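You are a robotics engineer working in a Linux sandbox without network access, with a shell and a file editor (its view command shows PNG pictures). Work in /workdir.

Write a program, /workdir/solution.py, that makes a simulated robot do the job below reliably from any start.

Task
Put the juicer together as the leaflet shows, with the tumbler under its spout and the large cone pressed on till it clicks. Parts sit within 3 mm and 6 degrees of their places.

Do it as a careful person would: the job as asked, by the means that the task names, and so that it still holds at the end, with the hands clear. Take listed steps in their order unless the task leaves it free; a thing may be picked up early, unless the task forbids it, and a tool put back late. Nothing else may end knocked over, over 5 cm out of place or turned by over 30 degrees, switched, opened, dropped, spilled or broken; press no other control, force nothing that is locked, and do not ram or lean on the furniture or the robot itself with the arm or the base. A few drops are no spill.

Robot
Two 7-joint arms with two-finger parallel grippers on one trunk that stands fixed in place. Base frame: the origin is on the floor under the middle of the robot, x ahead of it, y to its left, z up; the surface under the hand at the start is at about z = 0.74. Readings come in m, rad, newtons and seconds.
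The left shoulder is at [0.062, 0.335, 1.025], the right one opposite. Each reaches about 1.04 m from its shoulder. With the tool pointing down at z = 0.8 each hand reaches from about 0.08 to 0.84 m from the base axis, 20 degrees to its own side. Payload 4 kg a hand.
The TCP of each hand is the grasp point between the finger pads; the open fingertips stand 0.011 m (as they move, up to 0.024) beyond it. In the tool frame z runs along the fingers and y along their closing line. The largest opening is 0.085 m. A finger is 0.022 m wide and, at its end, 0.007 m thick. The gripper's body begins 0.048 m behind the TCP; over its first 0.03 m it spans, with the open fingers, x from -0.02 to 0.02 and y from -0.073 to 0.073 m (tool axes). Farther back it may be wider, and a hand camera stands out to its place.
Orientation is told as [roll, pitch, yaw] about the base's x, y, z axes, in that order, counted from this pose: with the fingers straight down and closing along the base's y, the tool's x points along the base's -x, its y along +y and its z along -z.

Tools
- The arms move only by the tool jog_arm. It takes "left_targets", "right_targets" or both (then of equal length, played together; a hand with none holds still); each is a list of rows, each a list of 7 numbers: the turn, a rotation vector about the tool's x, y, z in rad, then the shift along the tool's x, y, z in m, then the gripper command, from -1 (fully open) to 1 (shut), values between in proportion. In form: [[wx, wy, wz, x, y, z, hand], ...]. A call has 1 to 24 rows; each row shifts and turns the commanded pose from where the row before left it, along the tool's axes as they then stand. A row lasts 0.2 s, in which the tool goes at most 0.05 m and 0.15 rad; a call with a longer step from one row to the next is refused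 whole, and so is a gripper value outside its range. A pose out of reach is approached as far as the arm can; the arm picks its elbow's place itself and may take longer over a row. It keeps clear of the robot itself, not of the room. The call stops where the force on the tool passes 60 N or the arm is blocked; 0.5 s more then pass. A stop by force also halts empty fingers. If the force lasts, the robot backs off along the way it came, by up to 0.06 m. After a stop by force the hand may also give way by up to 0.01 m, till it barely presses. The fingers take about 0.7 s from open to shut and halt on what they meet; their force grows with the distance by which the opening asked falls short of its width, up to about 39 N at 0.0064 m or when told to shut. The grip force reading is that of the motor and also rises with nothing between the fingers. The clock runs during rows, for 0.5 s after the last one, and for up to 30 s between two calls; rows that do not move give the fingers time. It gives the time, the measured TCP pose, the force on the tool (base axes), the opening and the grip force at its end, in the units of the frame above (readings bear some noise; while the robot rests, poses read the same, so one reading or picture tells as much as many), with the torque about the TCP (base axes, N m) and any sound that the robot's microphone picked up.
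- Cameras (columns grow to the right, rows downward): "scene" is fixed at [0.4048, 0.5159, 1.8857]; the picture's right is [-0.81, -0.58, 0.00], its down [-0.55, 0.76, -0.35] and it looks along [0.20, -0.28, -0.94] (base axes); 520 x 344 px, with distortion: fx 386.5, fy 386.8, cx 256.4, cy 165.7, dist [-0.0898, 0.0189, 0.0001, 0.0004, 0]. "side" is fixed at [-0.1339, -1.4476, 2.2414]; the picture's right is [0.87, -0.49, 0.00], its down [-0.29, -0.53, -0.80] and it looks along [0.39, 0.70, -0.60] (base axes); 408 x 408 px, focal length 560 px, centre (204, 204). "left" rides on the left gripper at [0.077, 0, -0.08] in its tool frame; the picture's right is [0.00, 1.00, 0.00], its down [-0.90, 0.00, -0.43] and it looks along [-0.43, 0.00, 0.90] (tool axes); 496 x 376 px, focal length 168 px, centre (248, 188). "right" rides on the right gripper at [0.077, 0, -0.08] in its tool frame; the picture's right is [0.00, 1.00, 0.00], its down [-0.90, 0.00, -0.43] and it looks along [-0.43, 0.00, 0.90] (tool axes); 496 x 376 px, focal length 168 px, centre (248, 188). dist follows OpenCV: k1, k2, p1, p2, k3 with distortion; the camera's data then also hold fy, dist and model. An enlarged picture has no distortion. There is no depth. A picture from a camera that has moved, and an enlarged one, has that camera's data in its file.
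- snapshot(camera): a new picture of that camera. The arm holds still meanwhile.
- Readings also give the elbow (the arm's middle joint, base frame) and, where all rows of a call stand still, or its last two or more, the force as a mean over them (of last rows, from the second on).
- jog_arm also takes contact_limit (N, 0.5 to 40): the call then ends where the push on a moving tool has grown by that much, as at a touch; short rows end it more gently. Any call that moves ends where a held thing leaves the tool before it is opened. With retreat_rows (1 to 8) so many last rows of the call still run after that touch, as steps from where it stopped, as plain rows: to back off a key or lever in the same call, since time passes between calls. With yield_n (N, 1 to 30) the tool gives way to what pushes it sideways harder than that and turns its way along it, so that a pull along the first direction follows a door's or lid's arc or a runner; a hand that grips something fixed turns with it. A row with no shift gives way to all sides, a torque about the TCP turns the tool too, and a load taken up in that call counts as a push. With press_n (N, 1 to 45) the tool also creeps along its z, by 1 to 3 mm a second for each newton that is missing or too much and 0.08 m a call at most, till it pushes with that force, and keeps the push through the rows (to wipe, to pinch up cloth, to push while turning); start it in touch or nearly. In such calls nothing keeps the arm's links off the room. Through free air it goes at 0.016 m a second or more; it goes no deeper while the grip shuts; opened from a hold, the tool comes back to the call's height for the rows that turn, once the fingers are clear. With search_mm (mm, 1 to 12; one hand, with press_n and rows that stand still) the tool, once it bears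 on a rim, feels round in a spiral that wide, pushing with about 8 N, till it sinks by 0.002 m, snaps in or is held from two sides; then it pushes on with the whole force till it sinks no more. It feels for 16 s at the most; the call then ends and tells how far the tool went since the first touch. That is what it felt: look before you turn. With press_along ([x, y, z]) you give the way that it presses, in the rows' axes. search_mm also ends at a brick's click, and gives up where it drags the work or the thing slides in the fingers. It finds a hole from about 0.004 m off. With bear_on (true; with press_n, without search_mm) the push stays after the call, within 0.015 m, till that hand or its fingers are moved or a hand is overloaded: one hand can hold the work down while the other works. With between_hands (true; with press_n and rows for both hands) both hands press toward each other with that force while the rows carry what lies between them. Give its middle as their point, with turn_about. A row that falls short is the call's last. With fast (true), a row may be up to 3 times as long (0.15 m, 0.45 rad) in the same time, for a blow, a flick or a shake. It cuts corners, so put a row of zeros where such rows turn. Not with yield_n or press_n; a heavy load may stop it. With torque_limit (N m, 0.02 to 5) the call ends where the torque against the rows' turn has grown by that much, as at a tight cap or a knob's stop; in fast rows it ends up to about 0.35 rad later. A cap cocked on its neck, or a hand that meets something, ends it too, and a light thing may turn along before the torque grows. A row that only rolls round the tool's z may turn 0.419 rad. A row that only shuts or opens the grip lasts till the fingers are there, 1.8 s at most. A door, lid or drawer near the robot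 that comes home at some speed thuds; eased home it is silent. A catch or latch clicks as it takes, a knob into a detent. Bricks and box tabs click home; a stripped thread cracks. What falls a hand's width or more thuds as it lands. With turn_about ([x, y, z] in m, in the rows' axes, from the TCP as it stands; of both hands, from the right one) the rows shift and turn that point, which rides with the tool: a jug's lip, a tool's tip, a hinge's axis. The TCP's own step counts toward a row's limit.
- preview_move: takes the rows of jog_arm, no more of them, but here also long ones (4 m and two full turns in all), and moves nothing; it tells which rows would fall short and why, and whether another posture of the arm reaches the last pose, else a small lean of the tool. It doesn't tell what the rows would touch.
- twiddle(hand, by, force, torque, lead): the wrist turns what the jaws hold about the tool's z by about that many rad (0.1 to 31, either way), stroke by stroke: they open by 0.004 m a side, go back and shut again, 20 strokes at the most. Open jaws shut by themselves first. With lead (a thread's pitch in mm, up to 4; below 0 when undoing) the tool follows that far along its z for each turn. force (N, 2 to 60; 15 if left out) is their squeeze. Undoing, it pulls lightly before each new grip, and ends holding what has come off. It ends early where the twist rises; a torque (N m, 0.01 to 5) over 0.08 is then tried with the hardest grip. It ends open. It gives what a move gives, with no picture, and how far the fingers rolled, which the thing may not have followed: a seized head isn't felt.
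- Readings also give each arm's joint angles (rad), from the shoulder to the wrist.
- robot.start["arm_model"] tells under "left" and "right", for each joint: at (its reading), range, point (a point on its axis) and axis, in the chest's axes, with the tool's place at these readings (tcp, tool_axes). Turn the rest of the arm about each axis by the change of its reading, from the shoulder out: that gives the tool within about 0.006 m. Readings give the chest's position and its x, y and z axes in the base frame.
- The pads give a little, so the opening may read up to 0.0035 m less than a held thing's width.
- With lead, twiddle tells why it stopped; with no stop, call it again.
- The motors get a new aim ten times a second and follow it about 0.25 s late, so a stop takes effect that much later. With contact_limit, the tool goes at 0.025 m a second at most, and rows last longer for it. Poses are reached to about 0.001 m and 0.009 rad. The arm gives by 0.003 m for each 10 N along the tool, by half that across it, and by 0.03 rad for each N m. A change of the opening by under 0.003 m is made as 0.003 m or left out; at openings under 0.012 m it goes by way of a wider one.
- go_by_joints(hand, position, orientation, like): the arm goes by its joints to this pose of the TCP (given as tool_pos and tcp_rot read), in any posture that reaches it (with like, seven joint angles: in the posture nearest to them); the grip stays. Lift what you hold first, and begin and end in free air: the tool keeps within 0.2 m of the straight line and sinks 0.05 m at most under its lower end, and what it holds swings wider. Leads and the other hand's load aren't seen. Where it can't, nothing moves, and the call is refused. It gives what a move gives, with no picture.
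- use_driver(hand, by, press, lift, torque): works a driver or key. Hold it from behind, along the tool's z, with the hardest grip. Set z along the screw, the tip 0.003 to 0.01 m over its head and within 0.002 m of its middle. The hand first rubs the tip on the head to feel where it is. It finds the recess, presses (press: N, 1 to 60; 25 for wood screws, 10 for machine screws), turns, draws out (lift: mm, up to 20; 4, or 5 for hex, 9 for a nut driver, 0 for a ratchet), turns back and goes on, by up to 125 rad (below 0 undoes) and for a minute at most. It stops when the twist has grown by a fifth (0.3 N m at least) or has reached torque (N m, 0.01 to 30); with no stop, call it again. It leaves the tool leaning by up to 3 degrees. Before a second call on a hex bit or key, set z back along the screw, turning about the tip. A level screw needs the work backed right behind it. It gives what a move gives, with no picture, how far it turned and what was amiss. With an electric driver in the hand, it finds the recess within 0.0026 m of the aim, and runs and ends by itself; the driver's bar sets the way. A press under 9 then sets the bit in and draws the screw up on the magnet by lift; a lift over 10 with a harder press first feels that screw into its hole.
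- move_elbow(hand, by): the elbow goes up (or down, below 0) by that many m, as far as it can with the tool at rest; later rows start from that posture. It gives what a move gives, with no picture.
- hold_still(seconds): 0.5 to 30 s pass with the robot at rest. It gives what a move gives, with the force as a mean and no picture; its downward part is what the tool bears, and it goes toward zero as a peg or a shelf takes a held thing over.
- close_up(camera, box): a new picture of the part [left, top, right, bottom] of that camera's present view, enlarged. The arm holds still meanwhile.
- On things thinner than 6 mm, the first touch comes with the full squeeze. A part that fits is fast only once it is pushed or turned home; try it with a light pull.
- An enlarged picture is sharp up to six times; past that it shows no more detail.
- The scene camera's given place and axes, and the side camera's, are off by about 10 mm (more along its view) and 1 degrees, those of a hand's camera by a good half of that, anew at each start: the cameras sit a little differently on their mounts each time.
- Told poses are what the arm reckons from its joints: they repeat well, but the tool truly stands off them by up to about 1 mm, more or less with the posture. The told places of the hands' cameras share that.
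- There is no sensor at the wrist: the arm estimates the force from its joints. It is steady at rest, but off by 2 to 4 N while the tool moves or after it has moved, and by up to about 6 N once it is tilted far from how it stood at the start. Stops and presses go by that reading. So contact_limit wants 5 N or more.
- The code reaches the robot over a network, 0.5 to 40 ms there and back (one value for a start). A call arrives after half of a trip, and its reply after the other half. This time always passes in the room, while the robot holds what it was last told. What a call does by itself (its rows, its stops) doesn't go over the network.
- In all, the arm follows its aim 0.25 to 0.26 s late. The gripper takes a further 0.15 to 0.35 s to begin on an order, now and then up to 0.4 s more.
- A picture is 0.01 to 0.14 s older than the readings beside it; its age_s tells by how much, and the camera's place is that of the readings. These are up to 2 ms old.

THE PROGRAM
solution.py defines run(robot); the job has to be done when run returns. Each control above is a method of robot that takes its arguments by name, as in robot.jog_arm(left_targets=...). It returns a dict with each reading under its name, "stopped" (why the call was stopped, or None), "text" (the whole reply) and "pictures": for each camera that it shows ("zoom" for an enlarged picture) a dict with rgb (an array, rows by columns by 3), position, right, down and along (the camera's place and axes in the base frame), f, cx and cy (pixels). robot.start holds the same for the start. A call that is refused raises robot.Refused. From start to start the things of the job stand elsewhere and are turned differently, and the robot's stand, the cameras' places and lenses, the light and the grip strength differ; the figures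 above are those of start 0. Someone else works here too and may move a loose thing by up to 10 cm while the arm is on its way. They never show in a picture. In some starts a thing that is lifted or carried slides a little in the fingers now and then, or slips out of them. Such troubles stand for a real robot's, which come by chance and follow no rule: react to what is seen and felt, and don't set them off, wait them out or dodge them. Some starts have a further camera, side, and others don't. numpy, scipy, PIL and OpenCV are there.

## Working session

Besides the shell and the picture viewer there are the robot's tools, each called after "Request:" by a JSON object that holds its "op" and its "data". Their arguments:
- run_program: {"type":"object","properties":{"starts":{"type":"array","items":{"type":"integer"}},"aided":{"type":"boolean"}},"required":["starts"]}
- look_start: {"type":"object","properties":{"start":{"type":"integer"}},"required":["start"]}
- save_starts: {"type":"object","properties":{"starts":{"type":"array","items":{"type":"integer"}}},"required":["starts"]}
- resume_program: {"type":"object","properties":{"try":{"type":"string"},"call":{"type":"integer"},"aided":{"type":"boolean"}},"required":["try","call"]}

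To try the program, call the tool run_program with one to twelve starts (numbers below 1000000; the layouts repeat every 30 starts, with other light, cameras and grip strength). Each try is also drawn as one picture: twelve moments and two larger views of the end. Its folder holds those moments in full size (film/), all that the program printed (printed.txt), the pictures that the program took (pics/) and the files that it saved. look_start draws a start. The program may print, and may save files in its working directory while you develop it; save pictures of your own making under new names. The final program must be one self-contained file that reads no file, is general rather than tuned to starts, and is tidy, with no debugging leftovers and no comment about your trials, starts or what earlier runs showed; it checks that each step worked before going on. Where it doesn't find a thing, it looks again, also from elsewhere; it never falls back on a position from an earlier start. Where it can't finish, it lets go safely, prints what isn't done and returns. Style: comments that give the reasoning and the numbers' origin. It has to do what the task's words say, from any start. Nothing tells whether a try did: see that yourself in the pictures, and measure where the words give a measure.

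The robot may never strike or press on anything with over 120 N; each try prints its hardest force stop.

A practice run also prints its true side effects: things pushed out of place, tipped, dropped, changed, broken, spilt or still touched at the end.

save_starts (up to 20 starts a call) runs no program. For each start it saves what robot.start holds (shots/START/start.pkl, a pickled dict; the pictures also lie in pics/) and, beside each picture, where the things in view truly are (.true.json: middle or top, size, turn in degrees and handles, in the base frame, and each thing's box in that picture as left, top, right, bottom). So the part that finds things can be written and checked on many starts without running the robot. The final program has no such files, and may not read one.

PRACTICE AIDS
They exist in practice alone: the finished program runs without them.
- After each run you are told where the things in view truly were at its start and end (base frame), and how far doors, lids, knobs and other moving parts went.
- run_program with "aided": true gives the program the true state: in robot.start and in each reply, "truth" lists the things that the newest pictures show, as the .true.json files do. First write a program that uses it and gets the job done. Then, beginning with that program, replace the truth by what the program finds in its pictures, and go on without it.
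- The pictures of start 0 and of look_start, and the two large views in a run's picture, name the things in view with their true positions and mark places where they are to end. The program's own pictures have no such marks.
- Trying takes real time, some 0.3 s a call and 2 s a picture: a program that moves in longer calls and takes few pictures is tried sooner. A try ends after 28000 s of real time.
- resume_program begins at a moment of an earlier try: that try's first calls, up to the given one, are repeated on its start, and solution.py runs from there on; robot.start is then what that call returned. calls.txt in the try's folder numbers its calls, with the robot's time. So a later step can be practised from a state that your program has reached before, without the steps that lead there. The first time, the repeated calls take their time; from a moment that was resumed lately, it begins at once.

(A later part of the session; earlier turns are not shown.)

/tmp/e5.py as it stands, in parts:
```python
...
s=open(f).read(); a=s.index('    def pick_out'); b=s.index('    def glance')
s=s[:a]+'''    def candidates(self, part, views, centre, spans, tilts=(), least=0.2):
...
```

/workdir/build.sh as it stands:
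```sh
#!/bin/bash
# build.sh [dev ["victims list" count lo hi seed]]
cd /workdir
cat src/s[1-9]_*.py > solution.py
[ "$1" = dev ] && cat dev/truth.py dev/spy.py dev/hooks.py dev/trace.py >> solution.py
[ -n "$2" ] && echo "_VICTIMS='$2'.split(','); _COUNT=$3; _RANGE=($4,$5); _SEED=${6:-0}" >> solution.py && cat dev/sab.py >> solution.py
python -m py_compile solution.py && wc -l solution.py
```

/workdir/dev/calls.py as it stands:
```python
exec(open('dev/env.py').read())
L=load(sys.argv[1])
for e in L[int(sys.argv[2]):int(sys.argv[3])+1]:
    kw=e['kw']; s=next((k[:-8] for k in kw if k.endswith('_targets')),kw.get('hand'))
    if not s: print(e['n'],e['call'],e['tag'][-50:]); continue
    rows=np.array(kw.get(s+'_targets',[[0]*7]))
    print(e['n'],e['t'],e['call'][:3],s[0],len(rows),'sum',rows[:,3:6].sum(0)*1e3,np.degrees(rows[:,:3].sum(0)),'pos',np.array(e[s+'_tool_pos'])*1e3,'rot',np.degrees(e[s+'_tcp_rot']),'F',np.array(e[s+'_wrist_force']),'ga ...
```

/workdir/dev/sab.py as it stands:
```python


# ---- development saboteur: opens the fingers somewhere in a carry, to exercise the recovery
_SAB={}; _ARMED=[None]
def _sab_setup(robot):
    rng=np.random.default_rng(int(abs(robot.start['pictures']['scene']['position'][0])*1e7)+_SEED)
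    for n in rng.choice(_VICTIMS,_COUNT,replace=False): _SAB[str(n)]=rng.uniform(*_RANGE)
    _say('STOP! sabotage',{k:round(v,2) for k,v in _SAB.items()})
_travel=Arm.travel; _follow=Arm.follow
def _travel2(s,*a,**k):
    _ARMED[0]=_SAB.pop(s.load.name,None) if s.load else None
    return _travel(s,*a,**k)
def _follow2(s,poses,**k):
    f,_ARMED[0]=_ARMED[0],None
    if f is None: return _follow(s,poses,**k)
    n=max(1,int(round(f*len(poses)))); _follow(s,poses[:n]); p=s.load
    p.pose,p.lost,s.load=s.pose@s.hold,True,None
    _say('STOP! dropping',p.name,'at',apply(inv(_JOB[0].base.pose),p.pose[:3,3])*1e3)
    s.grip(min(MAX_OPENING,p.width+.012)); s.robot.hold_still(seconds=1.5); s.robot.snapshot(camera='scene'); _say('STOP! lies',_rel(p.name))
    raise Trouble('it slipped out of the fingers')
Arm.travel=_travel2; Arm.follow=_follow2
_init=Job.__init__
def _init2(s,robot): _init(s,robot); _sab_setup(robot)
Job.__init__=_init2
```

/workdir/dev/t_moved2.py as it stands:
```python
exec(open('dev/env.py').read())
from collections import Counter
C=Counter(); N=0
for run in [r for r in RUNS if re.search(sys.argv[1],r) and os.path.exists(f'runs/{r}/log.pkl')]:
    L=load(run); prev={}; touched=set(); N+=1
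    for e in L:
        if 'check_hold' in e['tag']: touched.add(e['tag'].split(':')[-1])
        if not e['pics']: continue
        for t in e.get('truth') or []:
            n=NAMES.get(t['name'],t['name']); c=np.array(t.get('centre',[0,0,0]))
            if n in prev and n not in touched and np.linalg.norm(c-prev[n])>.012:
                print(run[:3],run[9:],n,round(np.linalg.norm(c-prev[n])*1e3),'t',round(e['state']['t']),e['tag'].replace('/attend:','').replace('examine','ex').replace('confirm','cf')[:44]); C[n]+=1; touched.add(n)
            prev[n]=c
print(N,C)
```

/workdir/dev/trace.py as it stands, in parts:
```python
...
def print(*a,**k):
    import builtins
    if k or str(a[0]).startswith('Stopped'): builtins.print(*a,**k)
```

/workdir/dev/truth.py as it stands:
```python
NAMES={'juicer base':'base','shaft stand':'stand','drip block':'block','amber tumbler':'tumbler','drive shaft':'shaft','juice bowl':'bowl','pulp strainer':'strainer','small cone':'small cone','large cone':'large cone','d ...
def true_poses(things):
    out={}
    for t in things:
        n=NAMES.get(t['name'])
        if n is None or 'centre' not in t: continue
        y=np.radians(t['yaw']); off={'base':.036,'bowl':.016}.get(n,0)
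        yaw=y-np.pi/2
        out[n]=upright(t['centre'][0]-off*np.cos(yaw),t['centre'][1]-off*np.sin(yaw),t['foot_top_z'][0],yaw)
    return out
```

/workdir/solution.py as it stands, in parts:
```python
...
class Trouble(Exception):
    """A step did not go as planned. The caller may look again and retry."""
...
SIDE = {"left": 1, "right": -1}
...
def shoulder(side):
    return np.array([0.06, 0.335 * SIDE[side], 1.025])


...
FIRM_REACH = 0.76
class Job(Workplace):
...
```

```bash
cd /workdir && python dev/calls.py 036_start222 296 312 | cut -c1-190; awk '$1>=292 && $1<=316' runs/036_start222/trace.txt | sed 's/  */ /g' | cut -c1-120
```

```text
296 485.5 jog r 1 sum [0.0 0.0 0.0] [0.0 0.0 0.0] pos [ 409.7 -347.4  765.0] rot [   0.1  -10.1 -139.6] F [1.3 2.4 1.6] gap 0.058 {}   
297 486.4 jog r 2 sum [-1.4  0.0 -7.9] [-0.0 -0.0  0.0] pos [ 409.7 -347.2  771.9] rot [   0.1  -10.1 -139.6] F [ 1.3  1.8 -3.9] gap 0.058 {}   
298 close_up /attend:large cone/check_hold:large cone
299 492.9 jog r 24 sum [ 270.2   79.6 -230.2] [-17.0   0.1 -95.3] pos [482.1  -3.9 952.6] rot [  0.3 -10.1 -42.6] F [ 1.5  0.8 -1.9] gap 0.058 {}   
300 494.8 jog r 7 sum [ 45.4 107.9 -19.9] [ -4.1   0.0 -23.0] pos [500.3 113.6 963.4] rot [ -0.1 -10.3 -19.5] F [ 3.4 -0.8 -0.4] gap 0.058 {}   
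301 close_up d:large cone/seat:large cone/check_hold:large cone
302 close_up large cone/seat:large cone/sight_juicer:large cone
303 496.9 jog r 1 sum [-0.7  0.8  0.1] [ 0.0 -0.0  0.0] pos [500.9 114.3 964.2] rot [ -0.1 -10.3 -19.6] F [2.5 0.3 0.3] gap 0.058 {}   
304 497.6 jog r 1 sum [-0.8 -0.2  0.3] [-0.3  0.1 -0.2] pos [501.7 113.5 964.4] rot [  0.6 -10.0 -19.2] F [ 0.2  0.9 -1.4] gap 0.058 {}   
305 498.3 jog r 1 sum [0.1 0.1 0.2] [ 0.3 -0.1  0.1] pos [502.2 113.2 963.5] rot [ -0.2 -10.3 -19.1] F [ 0.2  1.5 -1.1] gap 0.058 {}   
306 499.0 jog r 1 sum [ 0.2  0.1 -0.2] [-0.1  0.1  0.1] pos [502.0 113.3 964.0] rot [ -0.1 -10.3 -19.1] F [ 0.3  1.5 -1.1] gap 0.058 {}   
307 504.4 jog r 24 sum [12.3 -0.1 69.0] [ 0.0  0.0 -0.0] pos [501.2 113.4 902.1] rot [  0.4 -10.0 -19.1] F [ 0.2  2.8 -0.1] gap 0.058 {'contact_limit': 8} stopped in row 24 (right hand): the
308 505.5 jog r 1 sum [0.0 0.0 0.0] [0.0 0.0 0.0] pos [502.4 113.6 901.6] rot [  0.4 -10.0 -19.1] F [ 0.6  1.6 -1.5] gap 0.0648 {}   
309 506.6 jog r 3 sum [ -2.1   0.1 -11.8] [-0.0 -0.0  0.0] pos [501.8 114.0 913.6] rot [  0.5 -10.0 -19.1] F [ 0.3  1.1 -4.3] gap 0.0648 {}   
310 508.5 jog r 7 sum [  0.0   0.0 -94.5] [-0.0 -0.0 -0.0] pos [ 486.5  118.9 1006.6] rot [  0.5  -9.9 -19.1] F [ 2.0 -0.6 -1.2] gap 0.0648 {}   
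311 509.6 jog r 1 sum [0.0 0.0 0.0] [0.0 0.0 0.0] pos [ 486.5  118.9 1006.4] rot [  0.3 -10.4 -19.6] F [2.1 0.6 1.2] gap 0.0849 {}   
312 close_up /attend:large cone/seat:large cone/glance
 295 483.3 fit measure1 large cone 0.65 tilt 0.0/0 err [ 1.3 -0.0 0.0] moved [1.2 0.6 0.0]
 296 485.5 take gap 58.0
 298 486.4 fit check_hold1 large cone 0.64 tilt 0.0/0 err [ 1.4 -0.4 -0.1] moved [-0.8 -0.7 0.0]
 298 486.4 seat 
 301 494.8 fit check_hold1 large cone 0.75 tilt 0.3/0 err [-0.0 0.1 -0.6] moved [-0.0 -0.0 0.0]
 302 494.8 fit sight_juicer1 base 0.60 tilt 0.0/0 err [ 0.3 1.2 -0.0] yaw -0.3 moved [0.9 0.5 0.0]
 302 494.8 work_in TRUE rel [ 1.2 -0.3 199.0] yaw 75 tilt 0
 307 504.4 lower -0.9 F [ 0.2 2.8 -0.1] 
 307 504.4 work_in [-0.5 -0.3 -0.9]
 312 509.6 examine large cone
 314 514.0 fit sight_juicer1 base 0.77 tilt 0.0/0 err [-0.0 0.8 -0.0] yaw -0.1 moved [-0.3 -0.3 0.0]
 315 514.0 fit confirm1 large cone 0.68 tilt 0.0/0 err [ 0.7 -0.3 0.0] moved [ 0.3 -0.6 0.0]
```

```bash
cd /workdir && ./build.sh dev && cat >> solution.py <<'EOF'

_attend=Job.attend; _ONCE=[1]
def _attend2(s,p):
    global FIRM_REACH
    r=_attend(s,p)
    if _ONCE and p.name==('block' if s.base.pose[1,3]<.09 else 'tumbler'):
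        _ONCE.clear(); FIRM_REACH=min(np.hypot(*(s.base.pose[:3,3]-shoulder(x))[:2]) for x in SIDE)-.04
        _attend(s,s.base)
    if p.name=='bowl': raise Trouble('test over')
    return r
Job.attend=_attend2
EOF
```

```text
1875 solution.py
```

Request:
{"op": "run_program", "data": {"starts": [54,216,194,52], "aided": true}}

```text
start 54: the program ran to its end; ended at 304 s after 189 calls; force stops 0; side effects: none; picture: runs/037_start54/film.png
truly, at the start (base frame, m): juicer base middle [0.698, 0.051, 0.8], turned -92.0 degrees; drip block middle [0.496, 0.259, 0.748], turned -61.0 degrees; amber tumbler middle [0.444, -0.151, 0.774], turned -178.0 degrees; drive shaft middle [0.565, -0.235, 0.777], turned -93.0 degrees; juice bowl middle [0.686, 0.26, 0.764], turned -113.0 degrees; pulp strainer middle [0.767, -0.161, 0.76], turned 48.0 degrees; small cone middle [0.504, 0.115, 0.764], turned -175.0 degrees; dust cover middle [0.72, 0.504, 0.78], turned 98.0 degrees; large cone middle [0.517, -0.024, 0.771], turned -62.0 degrees; shaft stand middle [0.565, -0.235, 0.749], turned -93.0 degrees
truly, at the end (base frame, m): juicer base middle [0.698, 0.051, 0.8], turned -92.0 degrees; drip block middle [0.624, 0.053, 0.762], turned -91.0 degrees; amber tumbler middle [0.624, 0.053, 0.804], turned -150.0 degrees; drive shaft middle [0.734, 0.05, 0.878], turned -31.0 degrees; juice bowl middle [0.717, 0.05, 0.869], turned -92.0 degrees; pulp strainer middle [0.767, -0.161, 0.76], turned 48.0 degrees; small cone middle [0.504, 0.115, 0.764], turned -175.0 degrees; dust cover middle [0.72, 0.504, 0.78], turned 98.0 degrees; large cone middle [0.517, -0.024, 0.771], turned -62.0 degrees; shaft stand middle [0.565, -0.235, 0.749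], turned -93.0 degrees
Stopped: test over. Not in place: strainer, small cone, large cone, cover

start 216: the program ran to its end; ended at 326 s after 207 calls; force stops 0; side effects: none; picture: runs/037_start216/film.png
truly, at the start (base frame, m): juicer base middle [0.718, 0.098, 0.8], turned -84.0 degrees; drip block middle [0.536, 0.134, 0.748], turned -159.0 degrees; amber tumbler middle [0.567, -0.281, 0.774], turned -25.0 degrees; drive shaft middle [0.625, -0.165, 0.777], turned -75.0 degrees; juice bowl middle [0.752, 0.301, 0.764], turned -107.0 degrees; pulp strainer middle [0.864, -0.1, 0.76], turned -59.0 degrees; small cone middle [0.535, 0.253, 0.764], turned -129.0 degrees; dust cover middle [0.509, 0.445, 0.78], turned -168.0 degrees; large cone middle [0.681, -0.045, 0.771], turned 12.0 degrees; shaft stand middle [0.625, -0.165, 0.749], turned -75.0 degrees
truly, at the end (base frame, m): juicer base middle [0.659, 0.138, 0.8], turned -85.0 degrees; drip block middle [0.584, 0.13, 0.762], turned 95.0 degrees; amber tumbler middle [0.583, 0.128, 0.804], turned 43.0 degrees; drive shaft middle [0.694, 0.141, 0.878], turned -24.0 degrees; juice bowl middle [0.679, 0.139, 0.869], turned -84.0 degrees; pulp strainer middle [0.864, -0.1, 0.76], turned -59.0 degrees; small cone middle [0.535, 0.253, 0.764], turned -129.0 degrees; dust cover middle [0.509, 0.445, 0.78], turned -168.0 degrees; large cone middle [0.681, -0.045, 0.771], turned 12.0 degrees
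Stopped: test over. Not in place: strainer, small cone, large cone, cover

start 194: the program ran to its end; ended at 649 s after 316 calls; force stops 0; side effects: none; picture: runs/037_start194/film.png
truly, at the start (base frame, m): juicer base middle [0.672, 0.149, 0.8], turned -86.0 degrees; drip block middle [0.497, 0.304, 0.748], turned 48.0 degrees; amber tumbler middle [0.725, -0.22, 0.774], turned 167.0 degrees; drive shaft middle [0.473, -0.028, 0.777], turned -84.0 degrees; juice bowl middle [0.696, 0.358, 0.764], turned -112.0 degrees; pulp strainer middle [0.807, -0.062, 0.76], turned 180.0 degrees; small cone middle [0.533, 0.45, 0.764], turned 32.0 degrees; dust cover middle [0.664, 0.573, 0.78], turned 117.0 degrees; large cone middle [0.64, -0.014, 0.771], turned 146.0 degrees; shaft stand middle [0.473, -0.028, 0.749], turned -84.0 degrees
truly, at the end (base frame, m): juicer base middle [0.611, 0.195, 0.8], turned -101.0 degrees; drip block middle [0.538, 0.209, 0.762], turned -101.0 degrees; amber tumbler middle [0.535, 0.206, 0.804], turned -170.0 degrees; drive shaft middle [0.647, 0.189, 0.878], turned -99.0 degrees; juice bowl middle [0.631, 0.191, 0.869], turned -100.0 degrees; pulp strainer middle [0.807, -0.062, 0.76], turned 180.0 degrees; small cone middle [0.533, 0.45, 0.764], turned 32.0 degrees; dust cover middle [0.664, 0.573, 0.78], turned 117.0 degrees; large cone middle [0.64, -0.014, 0.771], turned 146.0 degrees
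Stopped: test over. Not in place: strainer, small cone, large cone, cover

start 52: the program ran to its end; ended at 354 s after 231 calls; force stops 0; side effects: none; picture: runs/037_start52/film.png
truly, at the start (base frame, m): juicer base middle [0.71, 0.021, 0.8], turned -108.0 degrees; drip block middle [0.517, 0.205, 0.748], turned -140.0 degrees; amber tumbler middle [0.502, -0.002, 0.774], turned 17.0 degrees; drive shaft middle [0.564, -0.213, 0.777], turned -119.0 degrees; juice bowl middle [0.708, 0.253, 0.764], turned 103.0 degrees; pulp strainer middle [0.746, -0.221, 0.76], turned -4.0 degrees; small cone middle [0.481, 0.334, 0.764], turned 118.0 degrees; dust cover middle [0.64, 0.45, 0.78], turned 64.0 degrees; large cone middle [0.638, -0.358, 0.771], turned -2.0 degrees; shaft stand middle [0.564, -0.213, 0.749], turned -119.0 degrees
truly, at the end (base frame, m): juicer base middle [0.659, -0.03, 0.8], turned -119.0 degrees; drip block middle [0.593, 0.005, 0.762], turned -119.0 degrees; amber tumbler middle [0.593, 0.005, 0.804], turned 19.0 degrees; drive shaft middle [0.691, -0.047, 0.878], turned -118.0 degrees; juice bowl middle [0.677, -0.039, 0.869], turned -118.0 degrees; pulp strainer middle [0.746, -0.221, 0.76], turned -4.0 degrees; small cone middle [0.481, 0.334, 0.764], turned 118.0 degrees; dust cover middle [0.64, 0.45, 0.78], turned 64.0 degrees; large cone middle [0.638, -0.358, 0.771], turned -2.0 degrees; shaft stand middle [0.564, -0.213, 0.749], turned -119.0 degrees
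Stopped: test over. Not in place: strainer, small cone, large cone, cover
```

```bash
cd /workdir && ./build.sh >/dev/null; for s in 54 52 194; do echo == $s; grep -E "attend|plan_room|TROUBLE|STOP|look_round|take [lr]|survey|HEARD|misfit.*TRUE" runs/037_start$s/trace.txt | sed 's/  */ /g; s/=//g' | tail -n +3 | cut -c1-100; done; python dev/t_moved2.py '^037'
```

```text
== 54
 39 102.1 attend  base
 41 103.7 attend  block
 46 116.6 take right lean 15/15
 76 146.8 misfit 0.31 TRUE rel [110.0 0.6 14.0] yaw 1 tilt 0
 76 146.8 attend  base
 78 149.6 plan_room None
 78 149.6 attend  tumbler
 83 162.5 take left lean 0/0
 111 193.7 misfit 0.13 TRUE rel [110.0 0.6 30.0] yaw -58 tilt 0
 111 193.7 attend  shaft
 124 224.2 take left lean 20/20
 153 257.6 misfit 0.09 TRUE rel [ -0.0 -0.3 105.0] yaw 61 tilt 0
 153 257.6 attend  bowl
 157 264.8 take left lean 20/20
 187 299.4 misfit 0.13 TRUE rel [ 1.0 0.3 105.0] yaw 0 tilt 0
== 52
 40 104.0 attend  base
 42 105.5 plan_room left cost 0.7 lean 20 goal [723.3 29.0 740.0] tilt 0
 42 105.5 take left lean 20/20
 60 126.1 attend  block
 66 136.7 look_round [680.3 39.9 740.0] 0.2
 76 160.9 take left lean 10/10
 105 193.3 misfit 0.19 TRUE rel [110.7 1.4 14.0] yaw 0 tilt 0
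 105 193.3 attend  base
 107 195.9 plan_room None
 107 195.9 attend  base
 109 198.4 plan_room None
 109 198.4 attend  tumbler
 113 206.5 take left lean 0/0
 141 232.8 misfit 0.29 TRUE rel [110.7 1.4 30.0] yaw 138 tilt 0
 141 232.8 attend  shaft
 148 247.2 take right lean 10/10
 174 276.1 misfit 0.09 TRUE rel [ -0.2 -0.6 105.0] yaw 1 tilt 0
 174 276.1 attend  bowl
 177 282.9 take left lean 0/0
 199 312.9 take left lean 20/20
 228 347.5 misfit 0.08 TRUE rel [ -0.1 -1.1 105.0] yaw 1 tilt 0
== 194
 39 102.9 attend  base
 41 105.3 attend  block
 45 114.3 take left lean -15/-15
 77 155.1 misfit 0.24 TRUE rel [110.2 0.8 14.0] yaw 1 tilt 0
 77 155.1 attend  tumbler
 82 165.4 take right lean 15/15
 112 198.5 misfit 0.17 TRUE rel [110.2 0.8 30.0] yaw -73 tilt 0
 112 198.5 attend  base
 114 200.5 plan_room left cost 0.1 lean 10 goal [647.2 191.8 740.0] tilt 0
 114 200.5 take left lean 10/10
 140 246.3 attend  base
 142 251.2 attend  shaft
 149 265.0 take left lean 0/0
 163 280.9 STOP stopped in row 9 (left hand): the held thing left the tool; the commanded pose is no
 163 280.9 TROUBLE in seat it slipped out of the fingers
 168 286.7 look_round [558.8 78.6 740.0] 0.2
 184 336.9 take right lean 65/-25
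 198 365.5 STOP stopped in row 24 (right hand): the held thing left the tool; the commanded pose is 
 198 365.5 TROUBLE in set_down it slipped out of the fingers
 203 373.7 look_round [476.6 -13.1 740.0] 0.2
 218 428.0 look_round [476.6 -13.1 740.0] 0.2
 253 566.1 take left lean 0/0
 280 602.2 misfit 0.10 TRUE rel [ -0.5 -1.0 105.0] yaw 2 tilt 0
 280 602.2 attend  bowl
 284 608.6 take left lean 0/0
 313 645.0 misfit 0.16 TRUE rel [ -0.4 -0.2 105.0] yaw 1 tilt 0
037 194 base 76 t 231 base/ex:base/cf:base
037 216 base 71 t 218 base/ex:base/cf:base
037 52 base 28 t 126 base/ex:base/cf:base
4 Counter({'base': 3})
```

```bash
cd /workdir && ./build.sh && diff dev/final_032.py solution.py | grep '^>' | cut -c1-130; awk 'length>120' solution.py | wc -l; grep -nE "open\(|pickle|import os|truth|start ?[0-9]" solution.py; python -m pyflakes solution.py 2>&1 | head -3; cp solution.py dev/final_038.py; rm -rf dev/src_038; cp -r src dev/src_038
```

```text
1764 solution.py
>             poses = [shifted(pose @ inv(pivot), bow * np.sin(np.pi * i / count))
>                      for i, pose in enumerate([a] + blend(a, b, count, turn))]
>         return best[1]
>         # The empty hand goes twice as fast and, lagging, cuts corners by a centimetre. So it keeps off more on the way.
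>         margins = margin + (self.load is None) * np.minimum(0.02, 0.3 * distance[[0, -1]].min(0))
>             needed = np.array([pose[2, 3] + rise_to_clear(apply(pose, outline), solids, margin)
>                                for pose, margin in zip(path, margins)])
> SURE = 0.45         # support from which a fit is believed
> GONE = 0.33         # support that a place stays under when the part is no longer there
>         # Some lying pose nearly always suits a standing part's outline too, whereas the converse scores half at most.
>         found, favour = [], 1 if spans[2] else 1.5
>         for poses, step, weight in ((standing, min(0.004, part.radius / 3.5), favour), (rests(part, tilts), 0.004, 1)):
>             found += [(weight * score, pose, score)
>                       for score, pose in scan(views, part, poses, centre, spans, self.shapes(part), allowed, step)]
>         least = max([least] + [0.75 * score for *_, score in found])
>         return [pose for _, pose, score in found if score > least][:3]
>         return share > GONE
>         return share > GONE
> # A click takes up to 38 N. An arm stalls once it has yielded by 35 mm, and is the softer the farther it reaches:
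> # beyond this level distance from its shoulder, it cannot be counted on to press that hard.
> FIRM_REACH = 0.76
> 
>         if min(np.hypot(*(base_pose[:3, 3] - shoulder(side))[:2]) for side in SIDE) + margin > FIRM_REACH:
>             return False
>         part.placed, failed, patience = False, [], 16
>                 patience -= 5 * isinstance(trouble, DeadEnd)
>         approved = None
>         for name in STEPS:
>             # If someone moves the base, its place is judged anew, as long as it can still be drawn along by its hub.
>             if approved is None or (apart(approved, self.base.pose) > 0.02 and not self.parts["shaft"].placed):
>                 self.attend(self.base)
>                 approved = self.base.pose
0
python3.13: No module named pyflakes
```

Request:
{"op": "run_program", "data": {"starts": [200,201,202,203,204,205,206,207,208,209,210,223]}}

```text
start 200: the program ran to its end; ended at 606 s after 385 calls; force stops 0; side effects: none; picture: runs/038_start200/film.png
truly, at the start (base frame, m): juicer base middle [0.542, -0.02, 0.8], turned -28.0 degrees; drip block middle [0.576, 0.184, 0.748], turned -71.0 degrees; amber tumbler middle [0.606, -0.437, 0.774], turned -30.0 degrees; drive shaft middle [0.51, -0.218, 0.777], turned -89.0 degrees; juice bowl middle [0.754, 0.213, 0.764], turned -117.0 degrees; pulp strainer middle [0.822, -0.204, 0.76], turned -89.0 degrees; small cone middle [0.858, 0.47, 0.764], turned 67.0 degrees; dust cover middle [0.63, 0.443, 0.78], turned 148.0 degrees; large cone middle [0.694, -0.175, 0.771], turned -86.0 degrees; shaft stand middle [0.51, -0.218, 0.749], turned -89.0 degrees
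truly, at the end (base frame, m): juicer base middle [0.542, -0.02, 0.8], turned -28.0 degrees; drip block middle [0.508, -0.086, 0.762], turned 153.0 degrees; amber tumbler middle [0.507, -0.086, 0.804], turned 3.0 degrees; drive shaft middle [0.558, 0.012, 0.878], turned -88.0 degrees; juice bowl middle [0.551, -0.002, 0.869], turned -28.0 degrees; pulp strainer middle [0.558, 0.013, 0.89], turned -72.0 degrees; small cone middle [0.559, 0.012, 0.9], turned 33.0 degrees; dust cover middle [0.558, 0.011, 0.936], turned 107.0 degrees; large cone middle [0.559, 0.012, 0.907], turned -73.0 degrees; shaft stand middle [0.51, -0.218, 0.749], turned -89.0 degrees

start 201: the program ran to its end; ended at 596 s after 384 calls; force stops 0; side effects: none; picture: runs/038_start201/film.png
truly, at the start (base frame, m): juicer base middle [0.61, 0.097, 0.8], turned -85.0 degrees; drip block middle [0.444, 0.376, 0.748], turned -174.0 degrees; amber tumbler middle [0.393, -0.237, 0.774], turned -90.0 degrees; drive shaft middle [0.41, -0.079, 0.777], turned -125.0 degrees; juice bowl middle [0.676, 0.288, 0.764], turned -116.0 degrees; pulp strainer middle [0.759, -0.066, 0.76], turned 2.0 degrees; small cone middle [0.4, 0.189, 0.764], turned -158.0 degrees; dust cover middle [0.714, 0.534, 0.78], turned -117.0 degrees; large cone middle [0.646, -0.117, 0.771], turned 5.0 degrees; shaft stand middle [0.41, -0.079, 0.749], turned -125.0 degrees
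truly, at the end (base frame, m): juicer base middle [0.61, 0.097, 0.8], turned -85.0 degrees; drip block middle [0.537, 0.09, 0.762], turned 95.0 degrees; amber tumbler middle [0.537, 0.09, 0.804], turned -45.0 degrees; drive shaft middle [0.646, 0.1, 0.878], turned -86.0 degrees; juice bowl middle [0.63, 0.099, 0.869], turned -85.0 degrees; pulp strainer middle [0.647, 0.1, 0.89], turned 24.0 degrees; small cone middle [0.646, 0.1, 0.9], turned 154.0 degrees; dust cover middle [0.646, 0.1, 0.936], turned -156.0 degrees; large cone middle [0.646, 0.1, 0.907], turned 20.0 degrees
bowl: it slipped out of the fingers; looking again

start 202: the program ran to its end; ended at 566 s after 396 calls; force stops 0; side effects: none; picture: runs/038_start202/film.png
truly, at the start (base frame, m): juicer base middle [0.71, 0.021, 0.8], turned -108.0 degrees; drip block middle [0.517, 0.205, 0.748], turned -140.0 degrees; amber tumbler middle [0.502, -0.002, 0.774], turned 17.0 degrees; drive shaft middle [0.564, -0.213, 0.777], turned -119.0 degrees; juice bowl middle [0.708, 0.253, 0.764], turned 103.0 degrees; pulp strainer middle [0.746, -0.221, 0.76], turned -4.0 degrees; small cone middle [0.481, 0.334, 0.764], turned 118.0 degrees; dust cover middle [0.64, 0.449, 0.78], turned 64.0 degrees; large cone middle [0.638, -0.358, 0.771], turned -2.0 degrees; shaft stand middle [0.564, -0.213, 0.749], turned -119.0 degrees
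truly, at the end (base frame, m): juicer base middle [0.688, 0.041, 0.8], turned -111.0 degrees; drip block middle [0.618, 0.067, 0.762], turned -111.0 degrees; amber tumbler middle [0.618, 0.067, 0.804], turned 27.0 degrees; drive shaft middle [0.721, 0.028, 0.878], turned -110.0 degrees; juice bowl middle [0.706, 0.034, 0.869], turned -111.0 degrees; pulp strainer middle [0.721, 0.029, 0.89], turned 21.0 degrees; small cone middle [0.722, 0.028, 0.9], turned -170.0 degrees; dust cover middle [0.72, 0.028, 0.936], turned -16.0 degrees; large cone middle [0.722, 0.028, 0.907], turned -33.0 degrees; shaft stand middle [0.564, -0.213, 0.749], turned -119.0 degrees

start 203: the program ran to its end; ended at 559 s after 364 calls; force stops 0; side effects: none; picture: runs/038_start203/film.png
truly, at the start (base frame, m): juicer base middle [0.675, 0.104, 0.8], turned -96.0 degrees; drip block middle [0.517, 0.285, 0.748], turned -25.0 degrees; amber tumbler middle [0.639, -0.172, 0.774], turned 148.0 degrees; drive shaft middle [0.589, -0.05, 0.777], turned -78.0 degrees; juice bowl middle [0.706, 0.31, 0.764], turned -86.0 degrees; pulp strainer middle [0.827, -0.123, 0.76], turned 90.0 degrees; small cone middle [0.421, 0.35, 0.764], turned 124.0 degrees; dust cover middle [0.675, 0.528, 0.78], turned 177.0 degrees; large cone middle [0.74, -0.274, 0.771], turned 119.0 degrees; shaft stand middle [0.589, -0.05, 0.749], turned -78.0 degrees
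truly, at the end (base frame, m): juicer base middle [0.675, 0.104, 0.8], turned -96.0 degrees; drip block middle [0.602, 0.111, 0.762], turned -96.0 degrees; amber tumbler middle [0.602, 0.112, 0.804], turned 172.0 degrees; drive shaft middle [0.711, 0.101, 0.878], turned -36.0 degrees; juice bowl middle [0.695, 0.101, 0.869], turned -95.0 degrees; pulp strainer middle [0.711, 0.1, 0.89], turned 107.0 degrees; small cone middle [0.711, 0.1, 0.9], turned -154.0 degrees; dust cover middle [0.71, 0.101, 0.936], turned 140.0 degrees; large cone middle [0.711, 0.1, 0.907], turned 114.0 degrees

start 204: the program ran to its end; ended at 596 s after 379 calls; force stops 0; side effects: none; picture: runs/038_start204/film.png
truly, at the start (base frame, m): juicer base middle [0.698, 0.051, 0.8], turned -92.0 degrees; drip block middle [0.496, 0.259, 0.748], turned -61.0 degrees; amber tumbler middle [0.444, -0.151, 0.774], turned -178.0 degrees; drive shaft middle [0.565, -0.236, 0.777], turned -93.0 degrees; juice bowl middle [0.686, 0.26, 0.764], turned -113.0 degrees; pulp strainer middle [0.767, -0.162, 0.76], turned 48.0 degrees; small cone middle [0.504, 0.115, 0.764], turned -175.0 degrees; dust cover middle [0.72, 0.504, 0.78], turned 98.0 degrees; large cone middle [0.517, -0.024, 0.771], turned -62.0 degrees; shaft stand middle [0.565, -0.236, 0.749], turned -93.0 degrees
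truly, at the end (base frame, m): juicer base middle [0.698, 0.051, 0.8], turned -92.0 degrees; drip block middle [0.624, 0.053, 0.762], turned -92.0 degrees; amber tumbler middle [0.624, 0.053, 0.804], turned -150.0 degrees; drive shaft middle [0.734, 0.05, 0.878], turned -32.0 degrees; juice bowl middle [0.718, 0.051, 0.869], turned -92.0 degrees; pulp strainer middle [0.734, 0.049, 0.89], turned 63.0 degrees; small cone middle [0.734, 0.05, 0.9], turned -92.0 degrees; dust cover middle [0.735, 0.049, 0.936], turned 82.0 degrees; large cone middle [0.734, 0.05, 0.907], turned -91.0 degrees; shaft stand middle [0.565, -0.236, 0.749], turned -93.0 degrees

start 205: the program ran to its end; ended at 544 s after 365 calls; force stops 0; side effects: none; picture: runs/038_start205/film.png
truly, at the start (base frame, m): juicer base middle [0.697, -0.121, 0.8], turned -94.0 degrees; drip block middle [0.542, 0.034, 0.748], turned -95.0 degrees; amber tumbler middle [0.6, -0.3, 0.774], turned -97.0 degrees; drive shaft middle [0.484, -0.295, 0.777], turned -89.0 degrees; juice bowl middle [0.743, 0.101, 0.764], turned -99.0 degrees; pulp strainer middle [0.795, -0.353, 0.76], turned 145.0 degrees; small cone middle [0.597, 0.134, 0.764], turned 150.0 degrees; dust cover middle [0.58, 0.352, 0.78], turned 17.0 degrees; large cone middle [0.407, -0.18, 0.771], turned 141.0 degrees; shaft stand middle [0.484, -0.295, 0.749], turned -89.0 degrees
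truly, at the end (base frame, m): juicer base middle [0.697, -0.121, 0.8], turned -94.0 degrees; drip block middle [0.623, -0.117, 0.762], turned -93.0 degrees; amber tumbler middle [0.623, -0.116, 0.804], turned -86.0 degrees; drive shaft middle [0.733, -0.123, 0.878], turned -34.0 degrees; juice bowl middle [0.717, -0.122, 0.869], turned -94.0 degrees; pulp strainer middle [0.733, -0.123, 0.89], turned 172.0 degrees; small cone middle [0.734, -0.123, 0.9], turned 86.0 degrees; dust cover middle [0.733, -0.122, 0.936], turned -17.0 degrees; large cone middle [0.734, -0.123, 0.907], turned -138.0 degrees; shaft stand middle [0.484, -0.294, 0.749], turned -89.0 degrees

start 206: the program ran to its end; ended at 519 s after 346 calls; force stops 0; side effects: none; picture: runs/038_start206/film.png
truly, at the start (base frame, m): juicer base middle [0.686, 0.177, 0.8], turned -103.0 degrees; drip block middle [0.528, 0.389, 0.748], turned -151.0 degrees; amber tumbler middle [0.493, 0.103, 0.774], turned -150.0 degrees; drive shaft middle [0.638, -0.028, 0.777], turned -76.0 degrees; juice bowl middle [0.704, 0.437, 0.764], turned -113.0 degrees; pulp strainer middle [0.949, 0.057, 0.76], turned 90.0 degrees; small cone middle [0.48, 0.544, 0.764], turned -97.0 degrees; dust cover middle [0.628, 0.622, 0.78], turned 12.0 degrees; large cone middle [0.767, -0.013, 0.771], turned -4.0 degrees
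truly, at the end (base frame, m): juicer base middle [0.686, 0.177, 0.8], turned -103.0 degrees; drip block middle [0.613, 0.193, 0.762], turned -102.0 degrees; amber tumbler middle [0.614, 0.194, 0.804], turned -133.0 degrees; drive shaft middle [0.721, 0.169, 0.878], turned -43.0 degrees; juice bowl middle [0.706, 0.172, 0.869], turned -103.0 degrees; pulp strainer middle [0.72, 0.169, 0.89], turned 34.0 degrees; small cone middle [0.721, 0.169, 0.9], turned 137.0 degrees; dust cover middle [0.721, 0.168, 0.936], turned -31.0 degrees; large cone middle [0.721, 0.169, 0.907], turned 2.0 degrees

start 207: the program ran to its end; ended at 592 s after 375 calls; force stops 0; side effects: none; picture: runs/038_start207/film.png
truly, at the start (base frame, m): juicer base middle [0.599, 0.015, 0.8], turned -90.0 degrees; drip block middle [0.403, -0.063, 0.748], turned 168.0 degrees; amber tumbler middle [0.419, -0.15, 0.774], turned 86.0 degrees; drive shaft middle [0.536, -0.217, 0.777], turned -99.0 degrees; juice bowl middle [0.622, 0.202, 0.764], turned -110.0 degrees; pulp strainer middle [0.719, -0.205, 0.76], turned -160.0 degrees; small cone middle [0.442, 0.239, 0.764], turned -4.0 degrees; dust cover middle [0.589, 0.401, 0.78], turned -4.0 degrees; large cone middle [0.777, -0.349, 0.771], turned 130.0 degrees; shaft stand middle [0.536, -0.217, 0.749], turned -99.0 degrees
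truly, at the end (base frame, m): juicer base middle [0.599, 0.015, 0.8], turned -90.0 degrees; drip block middle [0.524, 0.015, 0.762], turned -90.0 degrees; amber tumbler middle [0.525, 0.015, 0.804], turned 101.0 degrees; drive shaft middle [0.635, 0.015, 0.878], turned -90.0 degrees; juice bowl middle [0.62, 0.015, 0.869], turned -90.0 degrees; pulp strainer middle [0.635, 0.015, 0.89], turned -145.0 degrees; small cone middle [0.635, 0.015, 0.9], turned -30.0 degrees; dust cover middle [0.634, 0.015, 0.936], turned -64.0 degrees; large cone middle [0.635, 0.015, 0.907], turned 166.0 degrees; shaft stand middle [0.536, -0.217, 0.749], turned -99.0 degrees

start 208: the program ran to its end; ended at 595 s after 391 calls; force stops 0; side effects: none; picture: runs/038_start208/film.png
truly, at the start (base frame, m): juicer base middle [0.641, 0.012, 0.8], turned -77.0 degrees; drip block middle [0.858, 0.012, 0.748], turned 58.0 degrees; amber tumbler middle [0.484, 0.161, 0.774], turned -130.0 degrees; drive shaft middle [0.462, -0.128, 0.777], turned -125.0 degrees; juice bowl middle [0.689, 0.26, 0.764], turned -12.0 degrees; pulp strainer middle [0.657, -0.232, 0.76], turned 102.0 degrees; small cone middle [0.395, 0.225, 0.764], turned -30.0 degrees; dust cover middle [0.694, 0.478, 0.78], turned 3.0 degrees; large cone middle [0.725, -0.386, 0.771], turned 6.0 degrees; shaft stand middle [0.462, -0.128, 0.749], turned -125.0 degrees
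truly, at the end (base frame, m): juicer base middle [0.641, 0.012, 0.8], turned -77.0 degrees; drip block middle [0.569, -0.004, 0.762], turned -77.0 degrees; amber tumbler middle [0.568, -0.004, 0.804], turned -147.0 degrees; drive shaft middle [0.676, 0.02, 0.878], turned -77.0 degrees; juice bowl middle [0.66, 0.017, 0.869], turned -77.0 degrees; pulp strainer middle [0.676, 0.02, 0.89], turned 116.0 degrees; small cone middle [0.676, 0.02, 0.9], turned -76.0 degrees; dust cover middle [0.675, 0.02, 0.936], turned -45.0 degrees; large cone middle [0.676, 0.02, 0.907], turned 44.0 degrees

start 209: the program ran to its end; ended at 589 s after 385 calls; force stops 0; side effects: none; picture: runs/038_start209/film.png
truly, at the start (base frame, m): juicer base middle [0.633, 0.08, 0.8], turned -94.0 degrees; drip block middle [0.384, 0.113, 0.748], turned -165.0 degrees; amber tumbler middle [0.529, -0.103, 0.774], turned -148.0 degrees; drive shaft middle [0.433, -0.125, 0.777], turned -73.0 degrees; juice bowl middle [0.676, 0.291, 0.764], turned -111.0 degrees; pulp strainer middle [0.745, -0.135, 0.76], turned 1.0 degrees; small cone middle [0.518, 0.263, 0.764], turned -150.0 degrees; dust cover middle [0.663, 0.516, 0.78], turned 140.0 degrees; large cone middle [0.702, -0.268, 0.771], turned -127.0 degrees; shaft stand middle [0.433, -0.125, 0.749], turned -73.0 degrees
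truly, at the end (base frame, m): juicer base middle [0.633, 0.08, 0.8], turned -94.0 degrees; drip block middle [0.558, 0.086, 0.762], turned 86.0 degrees; amber tumbler middle [0.558, 0.085, 0.804], turned -138.0 degrees; drive shaft middle [0.669, 0.077, 0.878], turned -34.0 degrees; juice bowl middle [0.653, 0.078, 0.869], turned -94.0 degrees; pulp strainer middle [0.668, 0.076, 0.89], turned 27.0 degrees; small cone middle [0.669, 0.077, 0.9], turned 146.0 degrees; dust cover middle [0.668, 0.077, 0.936], turned 106.0 degrees; large cone middle [0.669, 0.077, 0.907], turned -64.0 degrees
block: it is not between the fingers; looking again

start 210: the program ran to its end; ended at 811 s after 481 calls; force stops 0; side effects: none; picture: runs/038_start210/film.png
truly, at the start (base frame, m): juicer base middle [0.512, 0.249, 0.8], turned -129.0 degrees; drip block middle [0.554, 0.512, 0.748], turned 106.0 degrees; amber tumbler middle [0.511, 0.037, 0.774], turned 72.0 degrees; drive shaft middle [0.703, -0.175, 0.777], turned -106.0 degrees; juice bowl middle [0.771, 0.332, 0.764], turned -113.0 degrees; pulp strainer middle [0.922, -0.063, 0.76], turned 162.0 degrees; small cone middle [0.734, 0.052, 0.764], turned -164.0 degrees; dust cover middle [0.761, 0.569, 0.78], turned 136.0 degrees; large cone middle [0.623, 0.053, 0.771], turned 48.0 degrees
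truly, at the end (base frame, m): juicer base middle [0.512, 0.249, 0.8], turned -129.0 degrees; drip block middle [0.454, 0.296, 0.762], turned -129.0 degrees; amber tumbler middle [0.455, 0.296, 0.804], turned 93.0 degrees; drive shaft middle [0.54, 0.226, 0.878], turned 111.0 degrees; juice bowl middle [0.528, 0.237, 0.869], turned -129.0 degrees; pulp strainer middle [0.54, 0.227, 0.89], turned -116.0 degrees; small cone middle [0.54, 0.226, 0.9], turned -129.0 degrees; dust cover middle [0.54, 0.226, 0.936], turned 112.0 degrees; large cone middle [0.54, 0.226, 0.907], turned 67.0 degrees
shaft: it slipped out of the fingers; looking again

start 223: the program ran to its end; ended at 552 s after 368 calls; force stops 0; side effects: none; picture: runs/038_start223/film.png
truly, at the start (base frame, m): juicer base middle [0.623, -0.068, 0.8], turned -94.0 degrees; drip block middle [0.463, 0.247, 0.748], turned -83.0 degrees; amber tumbler middle [0.449, 0.02, 0.774], turned -10.0 degrees; drive shaft middle [0.527, -0.245, 0.777], turned -109.0 degrees; juice bowl middle [0.689, 0.124, 0.764], turned -113.0 degrees; pulp strainer middle [0.696, -0.294, 0.76], turned 50.0 degrees; small cone middle [0.552, 0.177, 0.764], turned -6.0 degrees; dust cover middle [0.73, 0.343, 0.78], turned -70.0 degrees; large cone middle [0.497, -0.405, 0.771], turned 33.0 degrees; shaft stand middle [0.527, -0.245, 0.749], turned -109.0 degrees
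truly, at the end (base frame, m): juicer base middle [0.698, -0.112, 0.8], turned -94.0 degrees; drip block middle [0.625, -0.106, 0.762], turned -94.0 degrees; amber tumbler middle [0.625, -0.107, 0.804], turned -29.0 degrees; drive shaft middle [0.735, -0.114, 0.878], turned -34.0 degrees; juice bowl middle [0.719, -0.113, 0.869], turned -94.0 degrees; pulp strainer middle [0.735, -0.113, 0.89], turned 60.0 degrees; small cone middle [0.735, -0.114, 0.9], turned -34.0 degrees; dust cover middle [0.735, -0.113, 0.936], turned -179.0 degrees; large cone middle [0.735, -0.114, 0.907], turned -19.0 degrees; shaft stand middle [0.527, -0.245, 0.749], turned -109.0 degrees
```

```bash
cd /workdir && cat > dev/meas38.py <<'EOF'
import numpy as np
# base x y yaw | block x y yaw | tumbler | shaft x y yaw | bowl x y yaw | strainer | small x y yaw | cover | large
D={200:[542,-20,-28, 508,-86,153, 507,-86, 558,12,-88, 551,-2,-28, 558,13, 559,12,33, 558,11, 559,12],
201:[610,97,-85, 537,90,95, 537,90, 646,100,-86, 630,99,-85, 647,100, 646,100,154, 646,100, 646,100],
202:[688,41,-111, 618,67,-111, 618,67, 721,28,-110, 706,34,-111, 721,29, 722,28,-170, 720,28, 722,28],
203:[675,104,-96, 602,111,-96, 602,112, 711,101,-36, 695,101,-95, 711,100, 711,100,-154, 710,101, 711,100],
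204:[698,51,-92, 624,53,-92, 624,53, 734,50,-32, 718,51,-92, 734,49, 734,50,-92, 735,49, 734,50],
205:[697,-121,-94, 623,-117,-93, 623,-116, 733,-123,-34, 717,-122,-94, 733,-123, 734,-123,86, 733,-122, 734,-123],
206:[686,177,-103, 613,193,-102, 614,194, 721,169,-43, 706,172,-103, 720,169, 721,169,137, 721,168, 721,169],
207:[599,15,-90, 524,15,-90, 525,15, 635,15,-90, 620,15,-90, 635,15, 635,15,-30, 634,15, 635,15],
208:[641,12,-77, 569,-4,-77, 568,-4, 676,20,-77, 660,17,-77, 676,20, 676,20,-76, 675,20, 676,20],
209:[633,80,-94, 558,86,86, 558,85, 669,77,-34, 653,78,-94, 668,76, 669,77,146, 668,77, 669,77],
210:[512,249,-129, 454,296,-129, 455,296, 540,226,111, 528,237,-129, 540,227, 540,226,-129, 540,226, 540,226],
223:[698,-112,-94, 625,-106,-94, 625,-107, 735,-114,-34, 719,-113,-94, 735,-113, 735,-114,-34, 735,-113, 735,-114]}
def show(D):
  w=lambda a,p:abs((a+p/2)%p-p/2)
  for s,d in D.items():
    d=np.array(d,float); a=np.radians(d[2]-90); n=np.array([np.cos(a),np.sin(a)]); ax=d[:2]-36*n
    e=[np.linalg.norm(d[i:i+2]-ax-k*n) for i,k in ((3,110),(6,110),(8,0),(11,16),(14,0),(16,0),(19,0),(21,0))]
    print(s,'mm',round(max(e),1),'deg',max(w(d[5]-d[2],180),w(d[10]-d[2],60),w(d[13]-d[2],360),w(d[18]-d[2],60)),end=' | ')
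if __name__=='__main__': show(D)
EOF
python dev/meas38.py; echo; cat runs/038_start*/printed.txt
```

```text
200 mm 1.5 deg 1.0 | 201 mm 1.1 deg 1.0 | 202 mm 1.6 deg 1.0 | 203 mm 1.1 deg 2.0 | 204 mm 1.3 deg 0.0 | 205 mm 1.5 deg 1.0 | 206 mm 1.1 deg 1.0 | 207 mm 1.0 deg 0.0 | 208 mm 1.1 deg 1.0 | 209 mm 1.7 deg 0.0 | 210 mm 0.7 deg 0.0 | 223 mm 1.9 deg 0.0 | 
bowl: it slipped out of the fingers; looking again
block: it is not between the fingers; looking again
shaft: it slipped out of the fingers; looking again
```

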